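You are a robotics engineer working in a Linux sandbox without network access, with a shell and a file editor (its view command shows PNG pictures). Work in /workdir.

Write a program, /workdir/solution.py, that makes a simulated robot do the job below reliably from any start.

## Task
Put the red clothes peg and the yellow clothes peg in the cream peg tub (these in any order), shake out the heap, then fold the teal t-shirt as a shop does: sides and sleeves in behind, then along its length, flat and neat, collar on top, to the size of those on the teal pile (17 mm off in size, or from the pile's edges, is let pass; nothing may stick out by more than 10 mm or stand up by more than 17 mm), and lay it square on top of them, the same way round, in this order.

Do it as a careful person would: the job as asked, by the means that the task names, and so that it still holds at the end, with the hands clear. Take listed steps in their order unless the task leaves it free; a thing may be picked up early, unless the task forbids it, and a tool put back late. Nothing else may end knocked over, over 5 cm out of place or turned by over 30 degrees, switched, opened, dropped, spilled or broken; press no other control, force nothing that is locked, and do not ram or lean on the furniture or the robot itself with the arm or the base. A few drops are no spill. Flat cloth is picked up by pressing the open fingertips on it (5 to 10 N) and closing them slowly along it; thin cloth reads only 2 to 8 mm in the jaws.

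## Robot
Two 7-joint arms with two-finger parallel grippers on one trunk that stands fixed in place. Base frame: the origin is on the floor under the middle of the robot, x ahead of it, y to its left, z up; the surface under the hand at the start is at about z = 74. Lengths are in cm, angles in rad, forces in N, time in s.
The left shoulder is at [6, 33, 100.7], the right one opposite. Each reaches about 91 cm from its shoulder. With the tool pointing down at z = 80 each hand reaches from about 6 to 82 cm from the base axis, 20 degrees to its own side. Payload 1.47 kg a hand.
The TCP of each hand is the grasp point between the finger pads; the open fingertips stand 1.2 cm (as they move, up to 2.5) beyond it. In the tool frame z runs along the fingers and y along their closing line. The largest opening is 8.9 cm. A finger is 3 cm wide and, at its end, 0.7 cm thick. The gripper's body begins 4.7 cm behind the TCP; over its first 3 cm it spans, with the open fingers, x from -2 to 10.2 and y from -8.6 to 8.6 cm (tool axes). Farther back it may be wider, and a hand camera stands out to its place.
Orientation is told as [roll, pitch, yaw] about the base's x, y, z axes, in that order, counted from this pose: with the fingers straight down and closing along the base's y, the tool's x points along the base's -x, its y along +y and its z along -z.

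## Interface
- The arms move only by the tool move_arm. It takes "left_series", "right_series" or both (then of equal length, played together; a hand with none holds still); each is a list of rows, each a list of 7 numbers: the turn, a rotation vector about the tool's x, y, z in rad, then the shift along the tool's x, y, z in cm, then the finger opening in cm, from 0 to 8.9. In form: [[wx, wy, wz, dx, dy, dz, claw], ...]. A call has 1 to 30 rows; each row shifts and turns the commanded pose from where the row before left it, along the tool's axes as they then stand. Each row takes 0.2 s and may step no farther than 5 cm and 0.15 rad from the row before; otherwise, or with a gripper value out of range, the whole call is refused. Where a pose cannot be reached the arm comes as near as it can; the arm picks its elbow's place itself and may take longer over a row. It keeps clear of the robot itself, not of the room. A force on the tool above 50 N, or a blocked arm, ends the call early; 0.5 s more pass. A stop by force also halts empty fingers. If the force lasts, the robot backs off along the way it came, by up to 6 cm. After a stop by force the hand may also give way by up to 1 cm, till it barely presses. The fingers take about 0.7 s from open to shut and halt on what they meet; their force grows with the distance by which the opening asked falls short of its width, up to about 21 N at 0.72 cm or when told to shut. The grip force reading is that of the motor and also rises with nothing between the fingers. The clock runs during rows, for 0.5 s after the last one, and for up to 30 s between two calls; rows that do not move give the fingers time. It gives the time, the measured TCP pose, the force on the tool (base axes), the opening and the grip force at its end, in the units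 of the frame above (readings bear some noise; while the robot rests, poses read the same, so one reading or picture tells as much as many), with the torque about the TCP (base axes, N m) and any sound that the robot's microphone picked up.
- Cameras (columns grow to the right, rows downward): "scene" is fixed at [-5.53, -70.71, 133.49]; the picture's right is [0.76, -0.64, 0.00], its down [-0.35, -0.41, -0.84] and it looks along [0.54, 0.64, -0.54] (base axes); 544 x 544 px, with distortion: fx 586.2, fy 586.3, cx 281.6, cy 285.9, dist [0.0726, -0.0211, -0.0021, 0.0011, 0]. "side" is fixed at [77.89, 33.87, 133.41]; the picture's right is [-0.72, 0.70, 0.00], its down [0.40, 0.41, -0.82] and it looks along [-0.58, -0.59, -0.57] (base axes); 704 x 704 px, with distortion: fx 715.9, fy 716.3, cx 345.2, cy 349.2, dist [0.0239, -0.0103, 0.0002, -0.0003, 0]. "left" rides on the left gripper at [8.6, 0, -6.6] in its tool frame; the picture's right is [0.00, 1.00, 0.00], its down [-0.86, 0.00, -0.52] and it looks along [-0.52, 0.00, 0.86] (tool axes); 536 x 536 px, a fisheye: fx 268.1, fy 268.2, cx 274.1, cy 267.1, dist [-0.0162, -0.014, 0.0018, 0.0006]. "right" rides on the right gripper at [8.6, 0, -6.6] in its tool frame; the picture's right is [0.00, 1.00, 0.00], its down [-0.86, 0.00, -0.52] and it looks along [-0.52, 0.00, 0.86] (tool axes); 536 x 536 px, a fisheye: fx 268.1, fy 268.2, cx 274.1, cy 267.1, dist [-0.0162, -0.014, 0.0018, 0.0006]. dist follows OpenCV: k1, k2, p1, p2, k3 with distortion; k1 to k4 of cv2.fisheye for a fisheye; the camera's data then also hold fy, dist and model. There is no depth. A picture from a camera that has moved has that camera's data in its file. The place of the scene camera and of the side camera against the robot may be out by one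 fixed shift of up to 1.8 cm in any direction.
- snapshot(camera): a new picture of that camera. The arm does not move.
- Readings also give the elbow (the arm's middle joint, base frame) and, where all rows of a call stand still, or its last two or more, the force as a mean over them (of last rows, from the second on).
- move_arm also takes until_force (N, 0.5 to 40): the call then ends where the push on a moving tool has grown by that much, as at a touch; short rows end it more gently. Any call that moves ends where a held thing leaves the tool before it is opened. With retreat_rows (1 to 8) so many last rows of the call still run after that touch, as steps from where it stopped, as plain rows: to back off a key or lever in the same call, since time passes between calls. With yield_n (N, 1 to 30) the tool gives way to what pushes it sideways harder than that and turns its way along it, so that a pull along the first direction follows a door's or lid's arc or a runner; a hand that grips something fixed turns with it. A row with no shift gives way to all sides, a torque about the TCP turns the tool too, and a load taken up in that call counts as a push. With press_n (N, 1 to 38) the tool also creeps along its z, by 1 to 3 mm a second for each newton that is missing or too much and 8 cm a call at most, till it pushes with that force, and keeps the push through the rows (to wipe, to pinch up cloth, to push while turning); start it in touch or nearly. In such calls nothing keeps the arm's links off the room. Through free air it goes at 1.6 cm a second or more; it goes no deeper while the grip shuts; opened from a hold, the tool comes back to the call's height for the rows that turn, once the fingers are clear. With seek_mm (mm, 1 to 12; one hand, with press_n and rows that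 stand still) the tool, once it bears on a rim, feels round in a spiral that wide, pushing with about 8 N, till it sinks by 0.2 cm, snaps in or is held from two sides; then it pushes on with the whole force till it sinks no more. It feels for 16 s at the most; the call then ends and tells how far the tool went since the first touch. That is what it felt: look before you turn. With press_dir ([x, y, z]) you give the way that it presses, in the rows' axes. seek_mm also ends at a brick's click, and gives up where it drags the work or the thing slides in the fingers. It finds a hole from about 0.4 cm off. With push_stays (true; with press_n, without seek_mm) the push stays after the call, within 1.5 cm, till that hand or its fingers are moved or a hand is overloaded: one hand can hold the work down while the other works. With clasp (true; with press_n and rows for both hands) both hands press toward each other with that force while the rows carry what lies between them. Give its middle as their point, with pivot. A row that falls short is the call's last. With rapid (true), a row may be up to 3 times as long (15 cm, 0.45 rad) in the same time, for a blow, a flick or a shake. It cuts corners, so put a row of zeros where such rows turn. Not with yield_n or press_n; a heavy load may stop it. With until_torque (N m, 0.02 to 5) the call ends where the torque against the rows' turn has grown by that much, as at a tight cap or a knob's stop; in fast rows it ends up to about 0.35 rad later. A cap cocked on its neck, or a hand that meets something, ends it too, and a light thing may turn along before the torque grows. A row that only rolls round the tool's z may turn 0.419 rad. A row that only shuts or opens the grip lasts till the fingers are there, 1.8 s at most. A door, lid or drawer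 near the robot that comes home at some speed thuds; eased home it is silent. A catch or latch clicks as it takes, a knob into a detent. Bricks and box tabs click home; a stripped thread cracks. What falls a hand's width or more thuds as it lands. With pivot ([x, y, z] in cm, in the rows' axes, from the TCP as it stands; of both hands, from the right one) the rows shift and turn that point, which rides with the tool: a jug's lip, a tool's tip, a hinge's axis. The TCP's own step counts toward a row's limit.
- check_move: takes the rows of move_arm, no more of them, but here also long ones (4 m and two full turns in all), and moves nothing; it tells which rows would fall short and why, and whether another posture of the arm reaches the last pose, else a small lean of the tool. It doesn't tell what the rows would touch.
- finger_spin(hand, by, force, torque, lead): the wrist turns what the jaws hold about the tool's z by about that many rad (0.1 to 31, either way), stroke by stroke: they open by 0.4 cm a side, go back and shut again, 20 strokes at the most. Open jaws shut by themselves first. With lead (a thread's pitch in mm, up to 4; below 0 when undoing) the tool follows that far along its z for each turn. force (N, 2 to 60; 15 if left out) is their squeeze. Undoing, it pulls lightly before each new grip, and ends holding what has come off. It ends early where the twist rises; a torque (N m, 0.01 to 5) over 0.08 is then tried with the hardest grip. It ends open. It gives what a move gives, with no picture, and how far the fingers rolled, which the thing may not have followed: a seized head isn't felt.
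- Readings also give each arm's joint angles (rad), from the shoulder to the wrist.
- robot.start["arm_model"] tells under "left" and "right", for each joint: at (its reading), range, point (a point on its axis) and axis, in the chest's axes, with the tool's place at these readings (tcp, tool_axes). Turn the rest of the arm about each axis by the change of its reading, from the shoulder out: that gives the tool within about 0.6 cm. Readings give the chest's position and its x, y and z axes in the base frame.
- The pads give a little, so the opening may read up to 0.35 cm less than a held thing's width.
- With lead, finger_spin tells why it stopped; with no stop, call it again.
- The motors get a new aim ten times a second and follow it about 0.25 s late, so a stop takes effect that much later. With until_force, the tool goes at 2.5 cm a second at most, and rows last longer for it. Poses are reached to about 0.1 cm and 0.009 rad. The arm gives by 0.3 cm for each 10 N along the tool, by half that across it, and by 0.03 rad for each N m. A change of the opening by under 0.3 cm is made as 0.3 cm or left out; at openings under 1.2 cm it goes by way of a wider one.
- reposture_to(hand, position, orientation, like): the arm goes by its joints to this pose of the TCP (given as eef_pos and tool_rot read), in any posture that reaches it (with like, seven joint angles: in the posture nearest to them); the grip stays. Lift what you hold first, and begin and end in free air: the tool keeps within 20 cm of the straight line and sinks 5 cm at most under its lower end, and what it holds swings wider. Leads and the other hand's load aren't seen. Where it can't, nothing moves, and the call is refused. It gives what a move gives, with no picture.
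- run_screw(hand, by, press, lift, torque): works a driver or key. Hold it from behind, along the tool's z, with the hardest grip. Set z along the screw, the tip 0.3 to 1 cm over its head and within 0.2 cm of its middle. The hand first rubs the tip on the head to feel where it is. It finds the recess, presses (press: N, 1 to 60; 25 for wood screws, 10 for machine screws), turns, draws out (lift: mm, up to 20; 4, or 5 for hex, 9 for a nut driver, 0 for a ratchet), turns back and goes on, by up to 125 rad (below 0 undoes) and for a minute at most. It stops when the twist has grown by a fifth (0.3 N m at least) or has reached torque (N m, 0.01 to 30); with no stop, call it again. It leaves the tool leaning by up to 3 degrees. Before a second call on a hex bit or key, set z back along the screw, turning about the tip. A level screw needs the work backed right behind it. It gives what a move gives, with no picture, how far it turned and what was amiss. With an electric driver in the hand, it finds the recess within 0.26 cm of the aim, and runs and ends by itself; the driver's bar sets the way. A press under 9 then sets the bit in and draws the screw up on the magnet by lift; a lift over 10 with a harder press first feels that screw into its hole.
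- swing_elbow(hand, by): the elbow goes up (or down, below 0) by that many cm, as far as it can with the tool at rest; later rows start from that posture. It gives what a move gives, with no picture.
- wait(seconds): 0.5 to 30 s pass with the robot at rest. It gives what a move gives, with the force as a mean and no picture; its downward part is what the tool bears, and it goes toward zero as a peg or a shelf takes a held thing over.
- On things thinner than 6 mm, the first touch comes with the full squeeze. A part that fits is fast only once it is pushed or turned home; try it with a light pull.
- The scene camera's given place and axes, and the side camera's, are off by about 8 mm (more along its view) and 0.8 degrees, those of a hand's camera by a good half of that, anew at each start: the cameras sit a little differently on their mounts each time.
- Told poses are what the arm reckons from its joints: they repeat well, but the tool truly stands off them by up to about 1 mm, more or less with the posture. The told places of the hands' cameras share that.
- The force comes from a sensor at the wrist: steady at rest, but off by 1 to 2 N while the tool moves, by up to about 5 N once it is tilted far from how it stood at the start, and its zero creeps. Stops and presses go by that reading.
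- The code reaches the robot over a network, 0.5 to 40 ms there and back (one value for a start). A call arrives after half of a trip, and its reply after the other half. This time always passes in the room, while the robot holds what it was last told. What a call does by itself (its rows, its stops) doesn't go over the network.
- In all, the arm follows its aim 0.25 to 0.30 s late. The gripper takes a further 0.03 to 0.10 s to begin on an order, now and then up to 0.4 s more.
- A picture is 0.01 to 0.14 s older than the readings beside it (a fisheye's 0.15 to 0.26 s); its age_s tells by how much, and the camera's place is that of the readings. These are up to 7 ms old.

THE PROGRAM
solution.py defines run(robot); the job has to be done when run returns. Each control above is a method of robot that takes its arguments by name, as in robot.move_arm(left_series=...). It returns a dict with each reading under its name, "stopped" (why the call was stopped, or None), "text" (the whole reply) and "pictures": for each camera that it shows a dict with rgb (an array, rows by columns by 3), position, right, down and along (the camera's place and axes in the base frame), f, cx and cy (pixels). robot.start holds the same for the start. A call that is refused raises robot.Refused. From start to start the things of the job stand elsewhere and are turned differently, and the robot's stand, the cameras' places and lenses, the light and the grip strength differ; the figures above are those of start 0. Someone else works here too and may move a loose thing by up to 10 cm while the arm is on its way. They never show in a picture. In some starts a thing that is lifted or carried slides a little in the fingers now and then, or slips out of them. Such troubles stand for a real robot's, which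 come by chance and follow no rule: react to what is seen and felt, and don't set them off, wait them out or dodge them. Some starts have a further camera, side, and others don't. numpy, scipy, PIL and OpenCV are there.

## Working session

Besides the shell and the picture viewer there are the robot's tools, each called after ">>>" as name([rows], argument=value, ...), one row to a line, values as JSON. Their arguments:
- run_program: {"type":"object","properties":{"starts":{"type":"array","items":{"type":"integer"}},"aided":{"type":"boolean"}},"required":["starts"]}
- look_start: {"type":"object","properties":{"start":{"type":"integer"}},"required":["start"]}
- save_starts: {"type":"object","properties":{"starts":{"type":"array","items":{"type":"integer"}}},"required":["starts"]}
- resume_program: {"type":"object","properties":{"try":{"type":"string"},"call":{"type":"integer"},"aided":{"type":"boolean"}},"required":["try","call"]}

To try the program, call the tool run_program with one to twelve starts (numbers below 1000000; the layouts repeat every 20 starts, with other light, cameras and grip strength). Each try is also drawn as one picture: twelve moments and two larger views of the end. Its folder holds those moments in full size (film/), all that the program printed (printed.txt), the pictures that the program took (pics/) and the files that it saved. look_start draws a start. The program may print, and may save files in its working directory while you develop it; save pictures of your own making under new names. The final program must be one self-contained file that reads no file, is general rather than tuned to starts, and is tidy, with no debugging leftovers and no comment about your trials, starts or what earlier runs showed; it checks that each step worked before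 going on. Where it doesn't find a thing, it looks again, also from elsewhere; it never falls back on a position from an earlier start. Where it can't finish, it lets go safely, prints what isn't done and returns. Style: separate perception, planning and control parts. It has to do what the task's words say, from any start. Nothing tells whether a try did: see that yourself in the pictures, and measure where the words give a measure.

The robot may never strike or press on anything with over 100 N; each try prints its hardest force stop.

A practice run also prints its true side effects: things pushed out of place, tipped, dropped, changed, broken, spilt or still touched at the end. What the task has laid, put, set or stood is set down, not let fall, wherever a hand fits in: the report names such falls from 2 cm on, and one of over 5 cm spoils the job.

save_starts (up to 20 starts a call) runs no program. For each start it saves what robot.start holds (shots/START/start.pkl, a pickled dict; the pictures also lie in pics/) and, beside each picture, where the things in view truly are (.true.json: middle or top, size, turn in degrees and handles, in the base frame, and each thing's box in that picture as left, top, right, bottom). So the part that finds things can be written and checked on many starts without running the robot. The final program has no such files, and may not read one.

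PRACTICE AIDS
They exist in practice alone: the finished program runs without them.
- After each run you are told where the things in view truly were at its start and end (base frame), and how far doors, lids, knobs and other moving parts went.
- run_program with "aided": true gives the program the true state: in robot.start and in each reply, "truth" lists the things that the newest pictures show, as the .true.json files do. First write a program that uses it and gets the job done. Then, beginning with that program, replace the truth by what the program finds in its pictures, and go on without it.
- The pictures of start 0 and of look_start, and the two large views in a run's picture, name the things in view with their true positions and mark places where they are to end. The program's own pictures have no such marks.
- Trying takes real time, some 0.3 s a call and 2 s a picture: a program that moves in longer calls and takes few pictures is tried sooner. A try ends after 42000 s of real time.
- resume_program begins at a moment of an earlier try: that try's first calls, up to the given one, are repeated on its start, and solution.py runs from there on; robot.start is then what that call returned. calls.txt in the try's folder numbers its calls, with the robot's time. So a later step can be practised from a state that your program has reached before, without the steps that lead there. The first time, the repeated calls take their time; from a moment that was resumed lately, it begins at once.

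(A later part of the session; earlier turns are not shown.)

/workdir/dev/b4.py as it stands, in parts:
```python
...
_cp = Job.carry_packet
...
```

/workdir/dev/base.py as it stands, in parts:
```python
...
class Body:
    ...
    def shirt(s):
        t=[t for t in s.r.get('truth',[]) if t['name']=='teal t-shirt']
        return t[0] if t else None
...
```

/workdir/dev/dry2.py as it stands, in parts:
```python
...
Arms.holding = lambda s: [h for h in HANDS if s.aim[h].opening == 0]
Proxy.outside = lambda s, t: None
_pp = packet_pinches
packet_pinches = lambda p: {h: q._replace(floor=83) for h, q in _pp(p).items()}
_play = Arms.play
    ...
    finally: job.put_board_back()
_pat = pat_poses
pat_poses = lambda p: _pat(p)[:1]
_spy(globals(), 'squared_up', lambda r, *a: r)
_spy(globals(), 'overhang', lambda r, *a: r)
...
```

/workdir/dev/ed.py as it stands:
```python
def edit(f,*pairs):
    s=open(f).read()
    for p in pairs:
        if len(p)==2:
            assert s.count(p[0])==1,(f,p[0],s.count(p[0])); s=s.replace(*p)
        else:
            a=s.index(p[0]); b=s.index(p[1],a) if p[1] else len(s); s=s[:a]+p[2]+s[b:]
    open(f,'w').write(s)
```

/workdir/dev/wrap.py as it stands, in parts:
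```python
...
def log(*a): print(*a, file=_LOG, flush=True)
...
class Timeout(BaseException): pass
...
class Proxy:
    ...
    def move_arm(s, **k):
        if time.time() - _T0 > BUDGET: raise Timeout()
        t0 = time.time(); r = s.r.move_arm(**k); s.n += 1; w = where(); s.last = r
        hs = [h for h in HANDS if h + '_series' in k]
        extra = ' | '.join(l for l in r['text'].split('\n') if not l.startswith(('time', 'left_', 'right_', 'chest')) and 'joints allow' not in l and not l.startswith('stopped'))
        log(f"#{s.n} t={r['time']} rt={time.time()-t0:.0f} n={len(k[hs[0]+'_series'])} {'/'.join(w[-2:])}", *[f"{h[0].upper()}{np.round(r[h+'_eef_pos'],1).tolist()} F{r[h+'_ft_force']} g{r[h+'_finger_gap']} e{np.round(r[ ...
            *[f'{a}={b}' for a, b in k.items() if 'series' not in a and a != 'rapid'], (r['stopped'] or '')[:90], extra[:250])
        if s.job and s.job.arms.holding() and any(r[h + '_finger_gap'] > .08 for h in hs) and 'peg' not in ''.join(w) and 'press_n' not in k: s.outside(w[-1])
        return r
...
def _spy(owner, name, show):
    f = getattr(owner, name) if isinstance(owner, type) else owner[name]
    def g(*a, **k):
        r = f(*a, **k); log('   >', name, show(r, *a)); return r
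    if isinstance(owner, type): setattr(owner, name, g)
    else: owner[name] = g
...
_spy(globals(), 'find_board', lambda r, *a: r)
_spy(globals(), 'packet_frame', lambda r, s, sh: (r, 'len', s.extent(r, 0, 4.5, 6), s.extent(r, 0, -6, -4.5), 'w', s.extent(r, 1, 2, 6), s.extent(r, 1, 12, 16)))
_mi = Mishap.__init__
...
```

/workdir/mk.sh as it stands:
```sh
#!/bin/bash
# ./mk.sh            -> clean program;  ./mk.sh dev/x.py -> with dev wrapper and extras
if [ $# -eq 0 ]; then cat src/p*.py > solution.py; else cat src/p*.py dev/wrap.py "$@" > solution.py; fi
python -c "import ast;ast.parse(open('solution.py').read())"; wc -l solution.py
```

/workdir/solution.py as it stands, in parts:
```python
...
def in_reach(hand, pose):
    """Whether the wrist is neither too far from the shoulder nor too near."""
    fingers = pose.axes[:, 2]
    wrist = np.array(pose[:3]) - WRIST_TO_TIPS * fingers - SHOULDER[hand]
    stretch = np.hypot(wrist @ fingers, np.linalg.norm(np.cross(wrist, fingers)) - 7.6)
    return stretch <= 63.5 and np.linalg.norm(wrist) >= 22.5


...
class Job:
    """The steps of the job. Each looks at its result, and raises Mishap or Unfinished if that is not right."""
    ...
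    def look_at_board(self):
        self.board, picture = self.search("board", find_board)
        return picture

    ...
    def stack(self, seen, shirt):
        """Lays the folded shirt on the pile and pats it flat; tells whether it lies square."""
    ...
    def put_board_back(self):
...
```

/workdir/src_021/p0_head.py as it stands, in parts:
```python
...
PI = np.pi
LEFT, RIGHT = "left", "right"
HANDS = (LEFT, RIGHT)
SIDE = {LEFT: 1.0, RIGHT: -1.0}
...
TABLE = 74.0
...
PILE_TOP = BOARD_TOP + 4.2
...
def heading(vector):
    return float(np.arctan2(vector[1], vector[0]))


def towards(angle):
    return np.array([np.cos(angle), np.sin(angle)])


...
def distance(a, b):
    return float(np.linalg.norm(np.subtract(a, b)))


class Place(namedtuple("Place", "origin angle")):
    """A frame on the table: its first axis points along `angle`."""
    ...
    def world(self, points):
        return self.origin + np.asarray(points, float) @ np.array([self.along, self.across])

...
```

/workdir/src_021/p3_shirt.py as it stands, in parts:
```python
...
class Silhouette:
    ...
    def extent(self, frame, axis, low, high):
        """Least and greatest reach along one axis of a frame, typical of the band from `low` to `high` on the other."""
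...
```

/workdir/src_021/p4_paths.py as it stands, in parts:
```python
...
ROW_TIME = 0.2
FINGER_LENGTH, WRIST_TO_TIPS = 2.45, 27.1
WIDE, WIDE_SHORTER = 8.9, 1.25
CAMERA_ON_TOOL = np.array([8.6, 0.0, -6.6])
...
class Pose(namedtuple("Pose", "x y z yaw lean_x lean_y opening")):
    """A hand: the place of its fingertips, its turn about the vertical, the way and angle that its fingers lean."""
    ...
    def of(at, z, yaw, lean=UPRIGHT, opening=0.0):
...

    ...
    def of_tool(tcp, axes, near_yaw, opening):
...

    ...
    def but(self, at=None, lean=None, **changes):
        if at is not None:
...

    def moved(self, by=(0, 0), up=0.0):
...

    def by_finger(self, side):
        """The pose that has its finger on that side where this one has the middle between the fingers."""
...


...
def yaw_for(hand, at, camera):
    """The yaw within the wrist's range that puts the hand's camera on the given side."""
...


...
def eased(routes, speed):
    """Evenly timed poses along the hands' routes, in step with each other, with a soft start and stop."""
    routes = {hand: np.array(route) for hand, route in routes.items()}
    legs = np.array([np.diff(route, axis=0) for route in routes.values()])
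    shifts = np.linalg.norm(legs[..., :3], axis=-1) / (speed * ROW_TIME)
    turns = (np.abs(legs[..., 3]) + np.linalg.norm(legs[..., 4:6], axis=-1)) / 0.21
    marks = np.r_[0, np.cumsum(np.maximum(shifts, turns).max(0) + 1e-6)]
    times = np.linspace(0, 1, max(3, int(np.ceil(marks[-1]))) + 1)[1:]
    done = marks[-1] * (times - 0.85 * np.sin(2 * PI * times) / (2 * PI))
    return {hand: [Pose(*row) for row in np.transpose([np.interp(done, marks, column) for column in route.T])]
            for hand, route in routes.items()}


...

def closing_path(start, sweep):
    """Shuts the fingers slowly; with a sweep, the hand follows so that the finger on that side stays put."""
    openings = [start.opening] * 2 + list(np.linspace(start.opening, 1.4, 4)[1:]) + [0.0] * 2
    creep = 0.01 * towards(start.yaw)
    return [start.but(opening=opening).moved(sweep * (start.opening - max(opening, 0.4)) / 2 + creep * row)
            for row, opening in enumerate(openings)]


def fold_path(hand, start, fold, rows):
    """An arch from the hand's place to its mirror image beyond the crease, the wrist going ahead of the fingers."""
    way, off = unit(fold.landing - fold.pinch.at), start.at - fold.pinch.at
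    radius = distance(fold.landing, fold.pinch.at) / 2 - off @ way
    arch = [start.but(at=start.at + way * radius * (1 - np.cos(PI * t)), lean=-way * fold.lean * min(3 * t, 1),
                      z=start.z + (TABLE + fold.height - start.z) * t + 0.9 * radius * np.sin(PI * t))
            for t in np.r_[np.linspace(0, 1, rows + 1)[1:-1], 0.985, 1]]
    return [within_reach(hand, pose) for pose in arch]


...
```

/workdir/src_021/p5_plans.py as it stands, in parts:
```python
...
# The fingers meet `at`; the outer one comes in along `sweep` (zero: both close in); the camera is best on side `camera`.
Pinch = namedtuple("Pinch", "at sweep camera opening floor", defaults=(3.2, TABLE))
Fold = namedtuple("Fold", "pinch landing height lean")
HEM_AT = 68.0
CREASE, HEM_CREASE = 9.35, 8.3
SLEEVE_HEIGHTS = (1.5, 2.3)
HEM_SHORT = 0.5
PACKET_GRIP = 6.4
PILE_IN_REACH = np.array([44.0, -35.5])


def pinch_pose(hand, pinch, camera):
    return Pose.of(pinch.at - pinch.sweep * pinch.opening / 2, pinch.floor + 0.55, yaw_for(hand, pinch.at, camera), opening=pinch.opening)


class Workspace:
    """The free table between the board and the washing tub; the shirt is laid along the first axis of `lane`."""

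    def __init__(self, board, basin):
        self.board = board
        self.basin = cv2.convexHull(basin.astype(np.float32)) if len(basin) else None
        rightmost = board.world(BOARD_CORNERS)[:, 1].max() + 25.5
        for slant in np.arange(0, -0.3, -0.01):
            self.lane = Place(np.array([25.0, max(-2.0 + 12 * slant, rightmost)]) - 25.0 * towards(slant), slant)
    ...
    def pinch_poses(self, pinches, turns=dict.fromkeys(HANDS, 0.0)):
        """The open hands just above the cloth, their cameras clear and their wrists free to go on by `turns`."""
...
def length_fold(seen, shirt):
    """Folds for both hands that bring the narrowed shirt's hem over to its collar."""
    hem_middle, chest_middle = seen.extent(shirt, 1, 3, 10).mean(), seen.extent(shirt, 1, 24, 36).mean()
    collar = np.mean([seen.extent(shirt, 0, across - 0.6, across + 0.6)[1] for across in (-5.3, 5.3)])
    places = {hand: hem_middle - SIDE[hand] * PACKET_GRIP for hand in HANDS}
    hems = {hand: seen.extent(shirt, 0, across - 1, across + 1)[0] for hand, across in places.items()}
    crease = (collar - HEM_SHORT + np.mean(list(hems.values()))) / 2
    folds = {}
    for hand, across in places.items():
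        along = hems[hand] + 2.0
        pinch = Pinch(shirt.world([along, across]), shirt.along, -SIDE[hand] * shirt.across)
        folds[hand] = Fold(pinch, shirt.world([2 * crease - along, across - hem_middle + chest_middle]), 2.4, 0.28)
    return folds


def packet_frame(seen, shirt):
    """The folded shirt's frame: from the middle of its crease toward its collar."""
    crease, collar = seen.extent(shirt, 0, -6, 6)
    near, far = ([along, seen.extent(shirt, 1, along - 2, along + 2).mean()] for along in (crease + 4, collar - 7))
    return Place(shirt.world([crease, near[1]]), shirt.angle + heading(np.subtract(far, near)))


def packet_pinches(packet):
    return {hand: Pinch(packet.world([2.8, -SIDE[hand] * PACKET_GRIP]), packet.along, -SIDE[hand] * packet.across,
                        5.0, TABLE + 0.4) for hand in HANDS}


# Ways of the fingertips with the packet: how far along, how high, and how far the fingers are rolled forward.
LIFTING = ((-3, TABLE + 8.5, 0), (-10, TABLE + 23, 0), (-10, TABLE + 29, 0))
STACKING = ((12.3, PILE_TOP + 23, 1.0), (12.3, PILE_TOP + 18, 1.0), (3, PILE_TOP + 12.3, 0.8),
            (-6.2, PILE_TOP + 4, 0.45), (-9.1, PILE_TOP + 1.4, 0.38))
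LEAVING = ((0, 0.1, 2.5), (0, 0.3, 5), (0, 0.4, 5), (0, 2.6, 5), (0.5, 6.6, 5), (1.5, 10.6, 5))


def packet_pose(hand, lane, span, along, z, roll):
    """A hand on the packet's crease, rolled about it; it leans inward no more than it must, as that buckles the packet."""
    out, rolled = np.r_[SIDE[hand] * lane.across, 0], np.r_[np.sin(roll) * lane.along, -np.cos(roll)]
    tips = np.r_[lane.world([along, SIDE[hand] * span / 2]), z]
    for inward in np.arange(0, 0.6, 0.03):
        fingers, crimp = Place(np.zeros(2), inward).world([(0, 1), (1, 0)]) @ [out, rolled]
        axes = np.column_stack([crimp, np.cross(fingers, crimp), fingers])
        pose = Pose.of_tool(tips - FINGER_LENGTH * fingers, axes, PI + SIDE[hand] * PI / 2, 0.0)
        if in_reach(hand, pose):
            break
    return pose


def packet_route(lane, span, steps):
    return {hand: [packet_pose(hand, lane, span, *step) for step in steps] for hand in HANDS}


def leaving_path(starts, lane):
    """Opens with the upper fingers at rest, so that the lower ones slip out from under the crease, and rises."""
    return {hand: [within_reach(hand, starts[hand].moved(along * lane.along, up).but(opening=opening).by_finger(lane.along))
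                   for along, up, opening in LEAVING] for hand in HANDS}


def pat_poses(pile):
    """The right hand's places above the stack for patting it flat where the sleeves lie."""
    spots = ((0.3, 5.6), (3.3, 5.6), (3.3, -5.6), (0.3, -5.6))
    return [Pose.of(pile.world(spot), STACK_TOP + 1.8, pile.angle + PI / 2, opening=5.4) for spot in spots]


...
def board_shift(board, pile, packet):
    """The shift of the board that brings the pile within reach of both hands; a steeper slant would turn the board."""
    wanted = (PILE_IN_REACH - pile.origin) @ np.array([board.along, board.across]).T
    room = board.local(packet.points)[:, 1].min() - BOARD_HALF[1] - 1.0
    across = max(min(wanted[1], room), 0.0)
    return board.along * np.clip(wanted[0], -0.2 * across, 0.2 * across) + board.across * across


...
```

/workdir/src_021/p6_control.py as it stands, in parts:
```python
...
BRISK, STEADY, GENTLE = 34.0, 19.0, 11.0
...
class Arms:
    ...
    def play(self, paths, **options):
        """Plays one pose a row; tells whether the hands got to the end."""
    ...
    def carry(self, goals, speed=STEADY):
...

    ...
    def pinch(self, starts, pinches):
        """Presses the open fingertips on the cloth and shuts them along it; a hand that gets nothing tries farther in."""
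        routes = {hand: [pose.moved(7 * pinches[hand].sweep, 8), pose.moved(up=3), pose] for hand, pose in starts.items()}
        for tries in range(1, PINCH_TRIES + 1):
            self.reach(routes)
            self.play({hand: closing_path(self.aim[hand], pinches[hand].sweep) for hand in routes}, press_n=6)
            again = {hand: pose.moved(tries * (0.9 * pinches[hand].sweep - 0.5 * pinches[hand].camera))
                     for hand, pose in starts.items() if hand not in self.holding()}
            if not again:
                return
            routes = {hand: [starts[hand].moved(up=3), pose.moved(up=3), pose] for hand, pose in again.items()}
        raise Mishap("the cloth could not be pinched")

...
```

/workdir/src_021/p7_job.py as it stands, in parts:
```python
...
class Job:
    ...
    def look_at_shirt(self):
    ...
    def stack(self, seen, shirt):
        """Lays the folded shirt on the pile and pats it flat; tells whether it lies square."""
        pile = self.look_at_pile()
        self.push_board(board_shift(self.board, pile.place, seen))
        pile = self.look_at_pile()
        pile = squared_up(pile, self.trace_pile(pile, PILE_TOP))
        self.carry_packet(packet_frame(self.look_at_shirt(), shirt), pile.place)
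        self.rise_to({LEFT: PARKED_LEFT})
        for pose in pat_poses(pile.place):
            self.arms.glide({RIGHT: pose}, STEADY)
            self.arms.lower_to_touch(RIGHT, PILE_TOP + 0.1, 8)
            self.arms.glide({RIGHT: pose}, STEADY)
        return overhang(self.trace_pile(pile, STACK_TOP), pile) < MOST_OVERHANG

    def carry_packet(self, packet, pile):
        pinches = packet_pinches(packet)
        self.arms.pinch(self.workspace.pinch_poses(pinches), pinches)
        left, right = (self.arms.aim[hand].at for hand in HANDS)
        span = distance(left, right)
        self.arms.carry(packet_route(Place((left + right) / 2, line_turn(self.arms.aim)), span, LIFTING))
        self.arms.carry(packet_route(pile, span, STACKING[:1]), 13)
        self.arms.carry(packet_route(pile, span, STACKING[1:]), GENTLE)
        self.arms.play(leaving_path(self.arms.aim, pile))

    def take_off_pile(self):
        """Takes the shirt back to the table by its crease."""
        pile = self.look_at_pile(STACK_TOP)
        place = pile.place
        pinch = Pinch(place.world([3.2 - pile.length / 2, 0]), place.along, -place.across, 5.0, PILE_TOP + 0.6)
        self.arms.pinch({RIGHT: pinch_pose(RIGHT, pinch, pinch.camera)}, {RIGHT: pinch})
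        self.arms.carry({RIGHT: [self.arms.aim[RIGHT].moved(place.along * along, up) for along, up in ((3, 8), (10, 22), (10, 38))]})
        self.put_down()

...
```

View /workdir/pics/t.png

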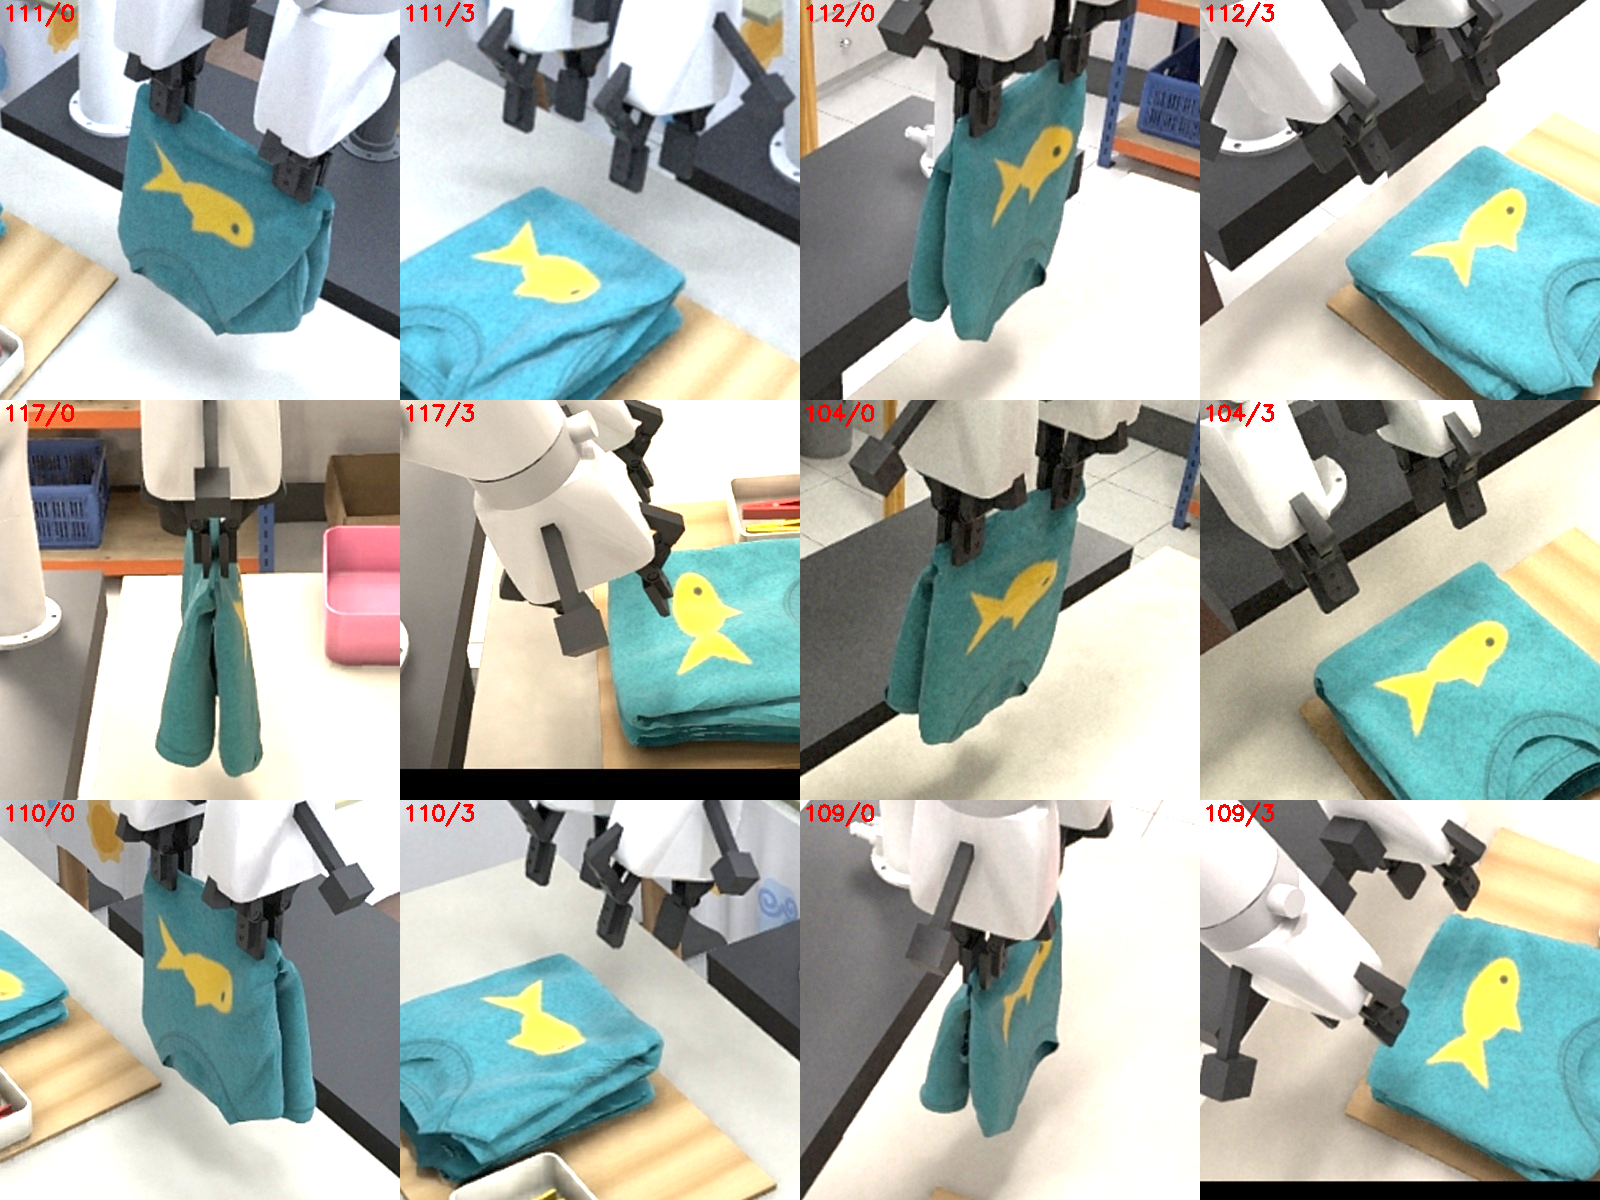

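```bash
cd /workdir && python - <<'E'
exec(open('dev/ed.py').read())
edit('src/p4_paths.py',
("    turns = (np.abs(legs[..., 3]) + np.linalg.norm(legs[..., 4:6], axis=-1)) / 0.21\n",
 "    turns = (np.abs(legs[..., 3]) + np.linalg.norm(legs[..., 4:6], axis=-1)) / min(0.012 * speed, 0.21)\n"),
("FINGER_LENGTH, WRIST_TO_TIPS = 2.45, 27.1\n","FINGER_LENGTH, FINGER_THICKNESS, WRIST_TO_TIPS = 2.45, 0.7, 27.1\n"),
("def closing_path(","def fold_path(",'''def pinch_lean(pinch, opening):
    """The lean that keeps the outer finger on the table while the inner one rests on thick cloth."""
    return pinch.sweep * np.arcsin(min(pinch.thickness / (opening + FINGER_THICKNESS), 0.52))


def closing_path(start, pinch):
    """Shuts the fingers slowly; with a sweep, the hand follows so that the inner finger stays put."""
    inner, creep = start.by_finger(-pinch.sweep), 0.01 * towards(start.yaw)
    path = []
    for row, opening in enumerate([start.opening] * 2 + list(np.linspace(start.opening, 1.4, 4)[1:]) + [0.0] * 2):
        lean = start.lean + pinch_lean(pinch, opening) - pinch_lean(pinch, start.opening)
        pose = inner.but(lean=lean, opening=max(opening, 0.4)).by_finger(pinch.sweep)
        path.append(pose.moved(creep * row).but(opening=opening))
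    return path


'''))
edit('src/p5_plans.py',
('"at sweep camera opening floor", defaults=(3.2, TABLE))','"at sweep camera opening floor thickness way_in", defaults=(3.2, TABLE, 0.0, 7.0))'),
("CREASE, HEM_CREASE = 9.35, 8.3","CREASE, HEM_CREASE = 9.35, 9.05"),
("PACKET_GRIP = 6.4\n","HEM_GRIP = 6.4\nGRIP_FROM_COLLAR, GRIP_DEPTH = 5.0, 3.0\n"),
("hem_middle - SIDE[hand] * PACKET_GRIP","hem_middle - SIDE[hand] * HEM_GRIP"),
("PILE_IN_REACH = np.array([44.0, -35.5])","PILE_IN_REACH = np.array([42.0, -37.0])"),
("def pinch_pose(","class Workspace",'''def pinch_pose(hand, pinch, camera):
    z = pinch.floor + max(pinch.thickness - 0.15, 0.55)
    inner = Pose.of(pinch.at, z, yaw_for(hand, pinch.at, camera), pinch_lean(pinch, pinch.opening), pinch.opening)
    return inner.by_finger(pinch.sweep)


'''),
("def packet_frame(","def pat_poses(",'''def packet_frame(seen, shirt):
    """The folded shirt's frame, from the middle of its collar end toward its crease, and its length."""
    crease, collar = seen.extent(shirt, 0, -6, 6)
    near, far = ([along, seen.extent(shirt, 1, along - 2, along + 2).mean()] for along in (collar - 6, crease + 4))
    frame = Place(shirt.world(near), shirt.angle + heading(np.subtract(far, near)))
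    ends = np.mean([seen.extent(frame, 0, across - 0.6, across + 0.6) for across in (-5.3, 5.3)], 0)
    return Place(frame.world([ends[0], 0]), frame.angle), np.ptp(ends)


def packet_pinches(seen, packet):
    """Pinches on the sides near the collar: with these and the crease, all folds are held while the packet hangs."""
    edges = dict(zip((RIGHT, LEFT), seen.extent(packet, 1, GRIP_FROM_COLLAR - 1.5, GRIP_FROM_COLLAR + 1.5)))
    return {hand: Pinch(packet.world([GRIP_FROM_COLLAR, edges[hand] - SIDE[hand] * GRIP_DEPTH]), -SIDE[hand] * packet.across,
                        -packet.along, GRIP_DEPTH + 1.8, thickness=1.1, way_in=-2.0) for hand in HANDS}


# Ways of the fingertips with the packet, from the pinch and to the release: how far along and how high they are,
# how far the packet has turned over, and how far its edges are bent toward the side that was on top.
LIFTING = ((1, TABLE + 6, 0.4, 0.95), (5, TABLE + 12, 0.95, 0.6), (10, TABLE + 17.5, 1.4, 0.2), (11, TABLE + 25, 1.57, -0.15))
STACKING = ((-17.8, PILE_TOP + 21, 1.7, -0.6), (-17.8, PILE_TOP + 16, 1.8, -0.7), (-10, PILE_TOP + 11, 2.25, -0.85),
            (-2.8, PILE_TOP + 4.6, 2.8, -0.97), (0, PILE_TOP + 1.6, PI, -0.97))


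def packet_pose(hand, lane, span, along, z, turn, bend):
    """A hand on the packet's side; the packet turns over about the line between the hands."""
    ahead, up, inward = np.r_[lane.along, 0], np.array([0, 0, 1]), np.r_[-SIDE[hand] * lane.across, 0]
    to_collar, face = np.sin(turn) * up - np.cos(turn) * ahead, np.cos(turn) * up + np.sin(turn) * ahead
    fingers = np.cos(bend) * inward - np.sin(bend) * face
    tips = np.r_[lane.world([along, SIDE[hand] * span / 2]), z]
    axes = np.column_stack([to_collar, np.cross(fingers, to_collar), fingers])
    return Pose.of_tool(tips - FINGER_LENGTH * fingers, axes, lane.angle + PI - SIDE[hand] * (PI - turn), 0.0)


def packet_route(lane, span, steps):
    return {hand: [packet_pose(hand, lane, span, *step) for step in steps] for hand in HANDS}


def leaving_path(start, outward):
    """Draws the lower finger out from under the packet's edge, on the level, and rises."""
    tilt = np.linalg.norm(start.lean)
    return [start.but(opening=opening).moved(outward * (opening * np.cos(tilt) / 2 + out), opening * np.sin(tilt) / 2 + up)
            for opening, out, up in ((2.5, 0, 0), (5, 0, 0), (5, 0.1, 0.1), (5, 0.5, 2), (5, 1, 6), (5, 1, 10))]


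'''),
("BOARD_HALF[1] - 1.0\n","BOARD_HALF[1] - 3.3\n"))
edit('src/p6_control.py',
("pose.moved(7 * pinches[hand].sweep, 8)","pose.moved(pinches[hand].way_in * pinches[hand].sweep, 8)"),
("closing_path(self.aim[hand], pinches[hand].sweep)","closing_path(self.aim[hand], pinches[hand])"))
edit('src/p7_job.py',
("        self.carry_packet(packet_frame(self.look_at_shirt(), shirt), pile.place)\n","        self.carry_packet(self.look_at_shirt(), shirt, pile.place)\n"),
("    def carry_packet(","    def take_off_pile(",'''    def carry_packet(self, seen, shirt, pile):
        packet, length = packet_frame(seen, shirt)
        pinches = packet_pinches(seen, packet)
        self.arms.pinch(self.workspace.pinch_poses(pinches), pinches)
        left, right = (self.arms.aim[hand].at for hand in HANDS)
        span, release = distance(left, right), Place(pile.world([length / 2 - GRIP_FROM_COLLAR, 0]), pile.angle)
        self.arms.carry(packet_route(Place((left + right) / 2, packet.angle), span, LIFTING), GENTLE)
        self.arms.carry(packet_route(release, span, STACKING[:1]), 13)
        self.arms.carry(packet_route(release, span, STACKING[1:]), GENTLE)
        self.arms.play({hand: leaving_path(self.arms.aim[hand], SIDE[hand] * pile.across) for hand in HANDS})

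'''))
edit('dev/wrap.py',
("_spy(globals(), 'packet_frame', lambda r, s, sh: (r, 'len', s.extent(r, 0, 4.5, 6), s.extent(r, 0, -6, -4.5), 'w', s.extent(r, 1, 2, 6), s.extent(r, 1, 12, 16)))",
 "_spy(globals(), 'packet_frame', lambda r, s, sh: (r, 'len', s.extent(r[0], 0, 4.5, 6), s.extent(r[0], 0, -6, -4.5), 'w', s.extent(r[0], 1, 3.5, 6.5), s.extent(r[0], 1, 14, 18)))"),
("def carry_packet(self, packet, pile):\n    _cp(self, packet, pile)","def carry_packet(self, *a):\n    _cp(self, *a)"),
("""f"{h[0].upper()}{np.round(r[h+'_eef_pos'],1).tolist()} F{r[h+'_ft_force']} g{r[h+'_finger_gap']} e{np.round(r[h+'_elbow']).astype(int).tolist()}" for h in hs]""",
 """f"{h[0].upper()}{np.round(r[h+'_eef_pos'],1).tolist()} F{r[h+'_ft_force']} g{r[h+'_finger_gap']} " + (f"j{np.round(r[h+'_joint angles'],1).tolist()}".replace(' ', '') if 'carry_packet' in w else f"e{np.round(r[h+'_elbow']).astype(int).tolist()}") for h in hs]"""))
edit('dev/dry2.py',
("packet_pinches = lambda p: {h: q._replace(floor=83) for h, q in _pp(p).items()}","packet_pinches = lambda *p: {h: q._replace(floor=FLOOR) for h, q in _pp(*p).items()}\nFLOOR = 83\nLIFTING = tuple((a, max(z, 85 + k), t, b) for k, (a, z, t, b) in enumerate(LIFTING))"),
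("Proxy.outside = lambda s, t: None\n","_out = Proxy.outside\nProxy.outside = lambda s, t: _out(s, t) if t == 'carry_packet' else None\n"))
E
./mk.sh dev/dry2.py && python dev/mock.py 18 && cut -c1-200 /tmp/mock_start18/log.txt | tail -30
```

```text
1485 solution.py
CRASH
   > squared_up Pile(place=Place(origin=array([ 39.69, -55.5 ]), angle=np.float64(-0.12580922632564906)), length=np.float64(23.196060810196137), width=np.float64(19.003874017317614))
#18 t=21.8 rt=0 n=5 stack/look_at_shirt L[45.0, 11.0, 112.0] F[0.0, 0.0, 0.0] g8.9 e[10, 28, 130] R[45.0, -15.0, 112.0] F[0.0, 0.0, 0.0] g8.9 e[7, -23, 129]  
#19 t=21.8 rt=0 reposture right [-1.312, -0.461, 0.73, 2.149, 0.309, 1.358, 2.436] -> [-1.312, -0.461, 0.73, 2.149, 0.309, 1.358, 2.436] [7.01, -22.89, 128.69] [0. 0. 0.]
#20 snap left stack/look_at_shirt 
#21 snap right stack/look_at_shirt 
Traceback (most recent call last):
  File "solution.py", line 1443, in run
    try: main(Proxy(robot))
         ~~~~^^^^^^^^^^^^^^
  File "solution.py", line 1479, in main
    try: log('result', job.stack(seen, shirt))
                       ~~~~~~~~~^^^^^^^^^^^^^
  File "solution.py", line 1296, in stack
    self.carry_packet(self.look_at_shirt(), shirt, pile.place)
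    ~~~~~~~~~~~~~~~~~^^^^^^^^^^^^^^^^^^^^^^^^^^^^^^^^^^^^^^^^^
  File "solution.py", line 1305, in carry_packet
    packet, length = packet_frame(seen, shirt)
                     ~~~~~~~~~~~~^^^^^^^^^^^^^
  File "solution.py", line 1421, in g
    r = f(*a, **k); log('   >', name, show(r, *a)); return r
                                      ~~~~^^^^^^^
  File "solution.py", line 1431, in <lambda>
    _spy(globals(), 'packet_frame', lambda r, s, sh: (r, 'len', s.extent(r, 0, 4.5, 6), s.extent(r, 0, -6, -4.5), 'w', s.extent(r, 1, 2, 6), s.extent(r, 1, 12, 16)))
                                                                ~~~~~~~~^^^^^^^^^^^^^^
  File "solution.py", line 508, in extent
    local = frame.local(self.points)
            ^^^^^^^^^^^
AttributeError: 'tuple' object has no attribute 'local'

END 1Traceback (most recent call last):
  File "<stdin>", line 99, in <module>
  File "<string>", line 5, in edit
AssertionError: ('dev/wrap.py', 'def carry_packet(self, packet, pile):\n    _cp(self, packet, pile)', 0)
```

```bash
cd /workdir && python - <<'E'
exec(open('dev/ed.py').read())
edit('dev/wrap.py',
("_spy(globals(), 'packet_frame', lambda r, s, sh: (r, 'len', s.extent(r, 0, 4.5, 6), s.extent(r, 0, -6, -4.5), 'w', s.extent(r, 1, 2, 6), s.extent(r, 1, 12, 16)))",
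 "_spy(globals(), 'packet_frame', lambda r, s, sh: (r, 'len', s.extent(r[0], 0, 4.5, 6), s.extent(r[0], 0, -6, -4.5), 'w', s.extent(r[0], 1, 3.5, 6.5), s.extent(r[0], 1, 14, 18)))"),
("""f"{h[0].upper()}{np.round(r[h+'_eef_pos'],1).tolist()} F{r[h+'_ft_force']} g{r[h+'_finger_gap']} e{np.round(r[h+'_elbow']).astype(int).tolist()}" for h in hs]""",
 """f"{h[0].upper()}{np.round(r[h+'_eef_pos'],1).tolist()} F{r[h+'_ft_force']} g{r[h+'_finger_gap']} " + (f"j{np.round(r[h+'_joint angles'],1).tolist()}".replace(' ', '') if 'carry_packet' in w else f"e{np.round(r[h+'_elbow']).astype(int).tolist()}") for h in hs]"""))
edit('dev/dry2.py',
("packet_pinches = lambda p: {h: q._replace(floor=83) for h, q in _pp(p).items()}","packet_pinches = lambda *p: {h: q._replace(floor=FLOOR) for h, q in _pp(*p).items()}\nFLOOR = 81\nLIFTING = tuple((a, max(z, 85 + k), t, b) for k, (a, z, t, b) in enumerate(LIFTING))"),
("Proxy.outside = lambda s, t: None\n","_out = Proxy.outside\nProxy.outside = lambda s, t: _out(s, t) if t == 'carry_packet' and not os.getcwd().startswith('/tmp/mock') else None\n"),
("_pat = pat_poses\npat_poses = lambda p: _pat(p)[:1]\n","""pat_poses = lambda p: []
_cp = Job.carry_packet
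class Done(BaseException): pass
def carry_packet(self, *a):
    _cp(self, *a); self.look_at_board(); raise Timeout()
Job.carry_packet = carry_packet
"""),
("    try: log('result', job.stack(seen, shirt))\n    finally: job.put_board_back()\n","    job.stack(seen, shirt)\n"))
E
./mk.sh dev/dry2.py && python dev/mock.py 18 && cut -c1-250 /tmp/mock_start18/log.txt | tail -14; python - <<'E'
src=open('/workdir/solution.py').read().split('# ======================= dev')[0]
exec(src)
np.set_printoptions(precision=2,suppress=True,linewidth=200)
for h in HANDS:
    p=Pinch(np.array([29.5,-2+SIDE[h]*6.3]),np.array([0,-SIDE[h]]),np.array([-1.,0]),4.8,thickness=1.1)
    s=pinch_pose(h,p,p.camera)
    for q in [s]+closing_path(s,p): print(h,np.array(q), 'outer',np.array(q.by_finger(p.sweep)[:3]))
    for q in packet_route(Place(np.array([29.5,-2]),0),13,LIFTING)[h]+packet_route(Place(np.array([48,-40]),0),13,STACKING)[h]: print(np.array(q),in_reach(h,q),np.array(q[:3])-27.1*q.axes[:,2])
E
```

```text
1491 solution.py
dev timeout
#20 snap left stack/look_at_shirt 
#21 snap right stack/look_at_shirt 
   > packet_frame ((Place(origin=array([24.45, -2.03]), angle=np.float64(0.0)), np.float64(21.60000000000005)), 'len', array([ 0. , 21.6]), array([ 0. , 21.6]), 'w', array([-9.22,  9.22]), array([-9.22,  9.22]))
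#22 t=25.9 rt=0 n=18 carry_packet/carry_packet L[29.5, 7.0, 83.9] F[0.0, 0.0, 0.0] g4.8 j[0.8,0.0,0.1,1.7,-0.0,1.4,-2.3] R[29.5, -11.1, 83.9] F[0.0, 0.0, 0.0] g4.8 j[-1.3,-0.5,0.7,2.1,0.3,1.4,2.4]  
#23 t=28.0 rt=0 n=8 carry_packet/carry_packet L[29.5, 5.6, 83.9] F[0.0, 0.0, 0.0] g0.3 j[0.8,0.0,0.1,1.7,-0.0,1.4,-2.3] R[29.5, -9.7, 83.9] F[0.0, 0.0, 0.0] g0.3 j[-1.3,-0.5,0.7,2.1,0.3,1.4,2.4]  
#24 t=34.1 rt=0 n=28 carry_packet/carry_packet L[40.1, 6.8, 99.0] F[0.0, 0.0, 0.0] g0.3 j[0.8,0.0,0.1,1.7,-0.0,1.4,-2.3] R[40.1, -10.8, 99.0] F[0.0, 0.0, 0.0] g0.3 j[-1.3,-0.5,0.7,2.1,0.3,1.4,2.4]  
#25 t=38.8 rt=0 n=21 carry_packet/carry_packet L[27.5, -45.5, 100.2] F[0.0, 0.0, 0.0] g0.3 j[0.8,0.0,0.1,1.7,-0.0,1.4,-2.3] R[25.4, -62.2, 100.2] F[0.0, 0.0, 0.0] g0.3 j[-1.3,-0.5,0.7,2.1,0.3,1.4,2.4]  
#26 t=42.7 rt=0 n=17 carry_packet/carry_packet L[46.4, -48.5, 82.6] F[0.0, 0.0, 0.0] g0.3 j[0.8,0.0,0.1,1.7,-0.0,1.4,-2.3] R[44.5, -63.9, 82.6] F[0.0, 0.0, 0.0] g0.3 j[-1.3,-0.5,0.7,2.1,0.3,1.4,2.4]  
#27 t=44.4 rt=0 n=6 carry_packet/carry_packet L[46.8, -45.5, 94.0] F[0.0, 0.0, 0.0] g5.0 j[0.8,0.0,0.1,1.7,-0.0,1.4,-2.3] R[44.1, -67.0, 94.0] F[0.0, 0.0, 0.0] g5.0 j[-1.3,-0.5,0.7,2.1,0.3,1.4,2.4]  
#28 t=47.5 rt=0 n=13 carry_packet/look_at_board L[42.0, 18.0, 112.0] F[0.0, 0.0, 0.0] g8.9 j[0.8,0.0,0.1,1.7,-0.0,1.4,-2.3] R[38.8, -48.8, 105.4] F[0.0, 0.0, 0.0] g8.9 j[-1.3,-0.5,0.7,2.1,0.3,1.4,2.4]  
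#29 snap right carry_packet/look_at_board 
   > find_board Place(origin=array([ 41.39, -48.78]), angle=np.float64(-0.1487321401256876))
TIMEOUT
END 2
left [29.5   6.65 74.47  0.    0.   -0.2   4.8 ] outer [29.5   9.   73.99]
left [29.5   6.65 74.47  0.    0.   -0.2   4.8 ] outer [29.5   9.   73.99]
left [29.51  6.65 74.47  0.    0.   -0.2   4.8 ] outer [29.51  9.   73.99]
left [29.52  6.07 74.49  0.    0.   -0.25  3.67] outer [29.52  7.85 74.03]
left [29.53  5.49 74.52  0.    0.   -0.35  2.53] outer [29.53  6.68 74.09]
left [29.54  4.9  74.59  0.    0.   -0.55  1.4 ] outer [29.54  5.5  74.22]
left [29.55  4.47 74.85  0.    0.   -0.55  0.  ] outer [29.55  4.47 74.85]
left [29.56  4.47 74.85  0.    0.   -0.55  0.  ] outer [29.56  4.47 74.85]
[30.5   4.5  80.    0.13 -0.35 -0.64  0.  ] True [ 39.08  20.26 100.3 ]
[34.5   4.5  86.    0.53 -0.6  -1.08  0.  ] True [46.95 26.87 94.9 ]
[39.5   4.5  91.5   1.21 -0.3  -1.51  0.  ] True [44.81 31.06 92.42]
[40.5   4.5  99.    1.72  0.23 -1.55  0.  ] True [36.45 31.3  99.  ]
[ 30.2  -33.5  100.     2.27   0.84  -1.24   0.  ] True [ 15.03 -11.13 101.97]
[ 30.2  -33.5   95.     2.43   0.9   -1.1    0.  ] True [ 13.2  -12.77  98.97]
[ 38.   -33.5   90.     2.79   0.72  -0.81   0.  ] True [ 22.16 -15.61 102.79]
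[ 45.2  -33.5   83.6    3.03   0.3   -0.61   0.  ] True [ 37.71 -18.18 104.66]
[ 48.   -33.5   80.6    3.14   0.    -0.6    0.  ] True [ 48.   -18.18 102.95]
right [ 29.5  -10.65  74.47   6.28   0.     0.2    4.8 ] outer [ 29.5  -13.    73.99]
right [ 29.5  -10.65  74.47   6.28   0.     0.2    4.8 ] outer [ 29.5  -13.    73.99]
right [ 29.51 -10.65  74.47   6.28   0.     0.2    4.8 ] outer [ 29.51 -13.    73.99]
right [ 29.52 -10.07  74.49   6.28   0.     0.25   3.67] outer [ 29.52 -11.85  74.03]
right [29.53 -9.49 74.52  6.28  0.    0.35  2.53] outer [ 29.53 -10.68  74.09]
right [29.54 -8.9  74.59  6.28  0.    0.55  1.4 ] outer [29.54 -9.5  74.22]
right [29.55 -8.47 74.85  6.28  0.    0.55  0.  ] outer [29.55 -8.47 74.85]
right [29.56 -8.47 74.85  6.28  0.    0.55  0.  ] outer [29.56 -8.47 74.85]
[30.5  -8.5  80.    6.15 -0.35  0.64  0.  ] True [ 39.08 -24.26 100.3 ]
[34.5  -8.5  86.    5.75 -0.6   1.08  0.  ] True [ 46.95 -30.87  94.9 ]
[39.5  -8.5  91.5   5.08 -0.3   1.51  0.  ] True [ 44.81 -35.06  92.42]
[40.5  -8.5  99.    4.56  0.23  1.55  0.  ] True [ 36.45 -35.3   99.  ]
[ 30.2  -46.5  100.     4.01   0.84   1.24   0.  ] True [ 15.03 -68.87 101.97]
[ 30.2  -46.5   95.     3.85   0.9    1.1    0.  ] True [ 13.2  -67.23  98.97]
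[ 38.   -46.5   90.     3.5    0.72   0.81   0.  ] True [ 22.16 -64.39 102.79]
[ 45.2  -46.5   83.6    3.25   0.3    0.61   0.  ] True [ 37.71 -61.82 104.66]
[ 48.   -46.5   80.6    3.14   0.     0.6    0.  ] True [ 48.   -61.82 102.95]
```

>>> run_program(starts=[112,113,107])

```text
start 112: the program ran to its end; ended at 46 s after 25 calls; force stops 0; side effects: shirt board was pushed out of place; picture: runs/022_start112/film.png
truly, at the start (base frame, cm): red clothes peg middle [42.2, -37.5, 75.6], turned -86.0 degrees; peg tub top [53.7, -40.6, 75.2], turned -90.0 degrees; yellow clothes peg middle [39.8, -42.5, 75.6], turned -92.0 degrees; teal t-shirt middle [48.1, -7.3, 77.0], its own corners (two of the hem, then the upper outer ends) [[55.2, -6.5, 74.2], [49.7, -7.1, 74.1], [44.5, 2.9, 74.1], [54.1, -14.8, 74.1]], the middle of its top edge [39.5, -4.6, 74.4], 20% lying open; folded teal t-shirt middle [46.1, -58.7, 77.9], turned -89.0 degrees; folded teal t-shirt middle [47.1, -58.3, 75.8], turned -91.0 degrees; plywood shirt board middle [46.7, -52.0, 74.4], turned -90.0 degrees; cream peg tub middle [53.7, -40.6, 76.8], turned -90.0 degrees
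truly, at the end (base frame, cm): red clothes peg middle [39.3, -17.0, 75.6], turned -87.0 degrees; peg tub top [50.8, -20.2, 75.2], turned -91.0 degrees; yellow clothes peg middle [36.8, -21.9, 75.6], turned -93.0 degrees; teal t-shirt middle [48.1, -7.2, 77.0], its own corners (two of the hem, then the upper outer ends) [[55.2, -6.5, 74.2], [49.7, -7.1, 74.1], [44.5, 2.9, 74.1], [54.0, -14.0, 74.1]], the middle of its top edge [39.5, -4.6, 74.4], 19% lying open; folded teal t-shirt middle [42.9, -38.2, 77.9], turned -90.0 degrees; folded teal t-shirt middle [43.9, -37.9, 75.8], turned -92.0 degrees; plywood shirt board middle [43.6, -31.5, 74.4], turned -91.0 degrees; cream peg tub middle [50.8, -20.2, 76.8], turned -91.0 degrees
CRASH

start 113: the program ran to its end; ended at 46 s after 24 calls; force stops 0; side effects: shirt board was pushed out of place; picture: runs/022_start113/film.png
truly, at the start (base frame, cm): red clothes peg middle [37.2, -38.1, 75.6], turned -92.0 degrees; peg tub top [48.3, -42.3, 75.2], turned -96.0 degrees; yellow clothes peg middle [37.6, -42.8, 75.6], turned 75.0 degrees; teal t-shirt middle [43.1, -7.2, 77.0], its own corners (two of the hem, then the upper outer ends) [[50.2, -6.5, 74.2], [44.7, -7.1, 74.1], [39.5, 2.9, 74.1], [49.1, -14.8, 74.1]], the middle of its top edge [34.5, -4.6, 74.4], 20% lying open; folded teal t-shirt middle [38.9, -59.6, 77.9], turned -95.0 degrees; cream peg tub middle [48.3, -42.3, 76.8], turned -96.0 degrees; plywood shirt board middle [40.1, -53.0, 74.4], turned -96.0 degrees; folded teal t-shirt middle [39.9, -59.8, 75.8], turned -97.0 degrees; pink washing tub middle [63.4, 26.5, 77.5], turned -8.0 degrees
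truly, at the end (base frame, cm): red clothes peg middle [40.0, -20.0, 75.6], turned -93.0 degrees; peg tub top [51.1, -24.4, 75.2], turned -97.0 degrees; yellow clothes peg middle [40.4, -24.7, 75.6], turned 74.0 degrees; teal t-shirt middle [43.1, -7.2, 77.0], its own corners (two of the hem, then the upper outer ends) [[50.2, -6.5, 74.2], [44.7, -7.1, 74.1], [39.5, 2.9, 74.1], [49.1, -14.8, 74.1]], the middle of its top edge [34.5, -4.6, 74.4], 20% lying open; folded teal t-shirt middle [41.4, -41.5, 77.9], turned -96.0 degrees; folded teal t-shirt middle [42.4, -41.7, 75.8], turned -98.0 degrees; plywood shirt board middle [42.8, -34.9, 74.4], turned -97.0 degrees; cream peg tub middle [51.1, -24.4, 76.8], turned -97.0 degrees
CRASH

start 107: the program ran to its end; ended at 44 s after 24 calls; force stops 0; side effects: shirt board was pushed out of place; picture: runs/022_start107/film.png
truly, at the start (base frame, cm): red clothes peg middle [37.4, -33.7, 75.6], turned -83.0 degrees; peg tub top [49.0, -36.1, 75.2], turned -87.0 degrees; yellow clothes peg middle [37.7, -39.2, 75.6], turned -83.0 degrees; teal t-shirt middle [44.9, 0.3, 77.0], its own corners (two of the hem, then the upper outer ends) [[37.8, -0.5, 74.2], [43.3, 0.1, 74.1], [48.5, -9.9, 74.1], [38.9, 7.8, 74.1]], the middle of its top edge [53.5, -2.4, 74.4], 20% lying open; folded teal t-shirt middle [42.5, -54.7, 77.9], turned -86.0 degrees; folded teal t-shirt middle [43.7, -54.0, 75.8], turned -88.0 degrees; plywood shirt board middle [42.6, -48.0, 74.4], turned -87.0 degrees; cream peg tub middle [49.0, -36.1, 76.8], turned -87.0 degrees
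truly, at the end (base frame, cm): red clothes peg middle [37.4, -17.2, 75.6], turned -84.0 degrees; peg tub top [49.1, -19.9, 75.2], turned -88.0 degrees; yellow clothes peg middle [37.6, -22.7, 75.6], turned -84.0 degrees; teal t-shirt middle [44.9, 0.3, 77.0], its own corners (two of the hem, then the upper outer ends) [[37.8, -0.5, 74.2], [43.3, 0.1, 74.1], [48.5, -9.9, 74.1], [38.9, 7.8, 74.1]], the middle of its top edge [53.5, -2.4, 74.4], 20% lying open; folded teal t-shirt middle [42.1, -38.2, 77.9], turned -87.0 degrees; folded teal t-shirt middle [43.3, -37.7, 75.8], turned -89.0 degrees; plywood shirt board middle [42.4, -31.5, 74.4], turned -88.0 degrees; cream peg tub middle [49.1, -19.9, 76.8], turned -88.0 degrees
CRASH
```

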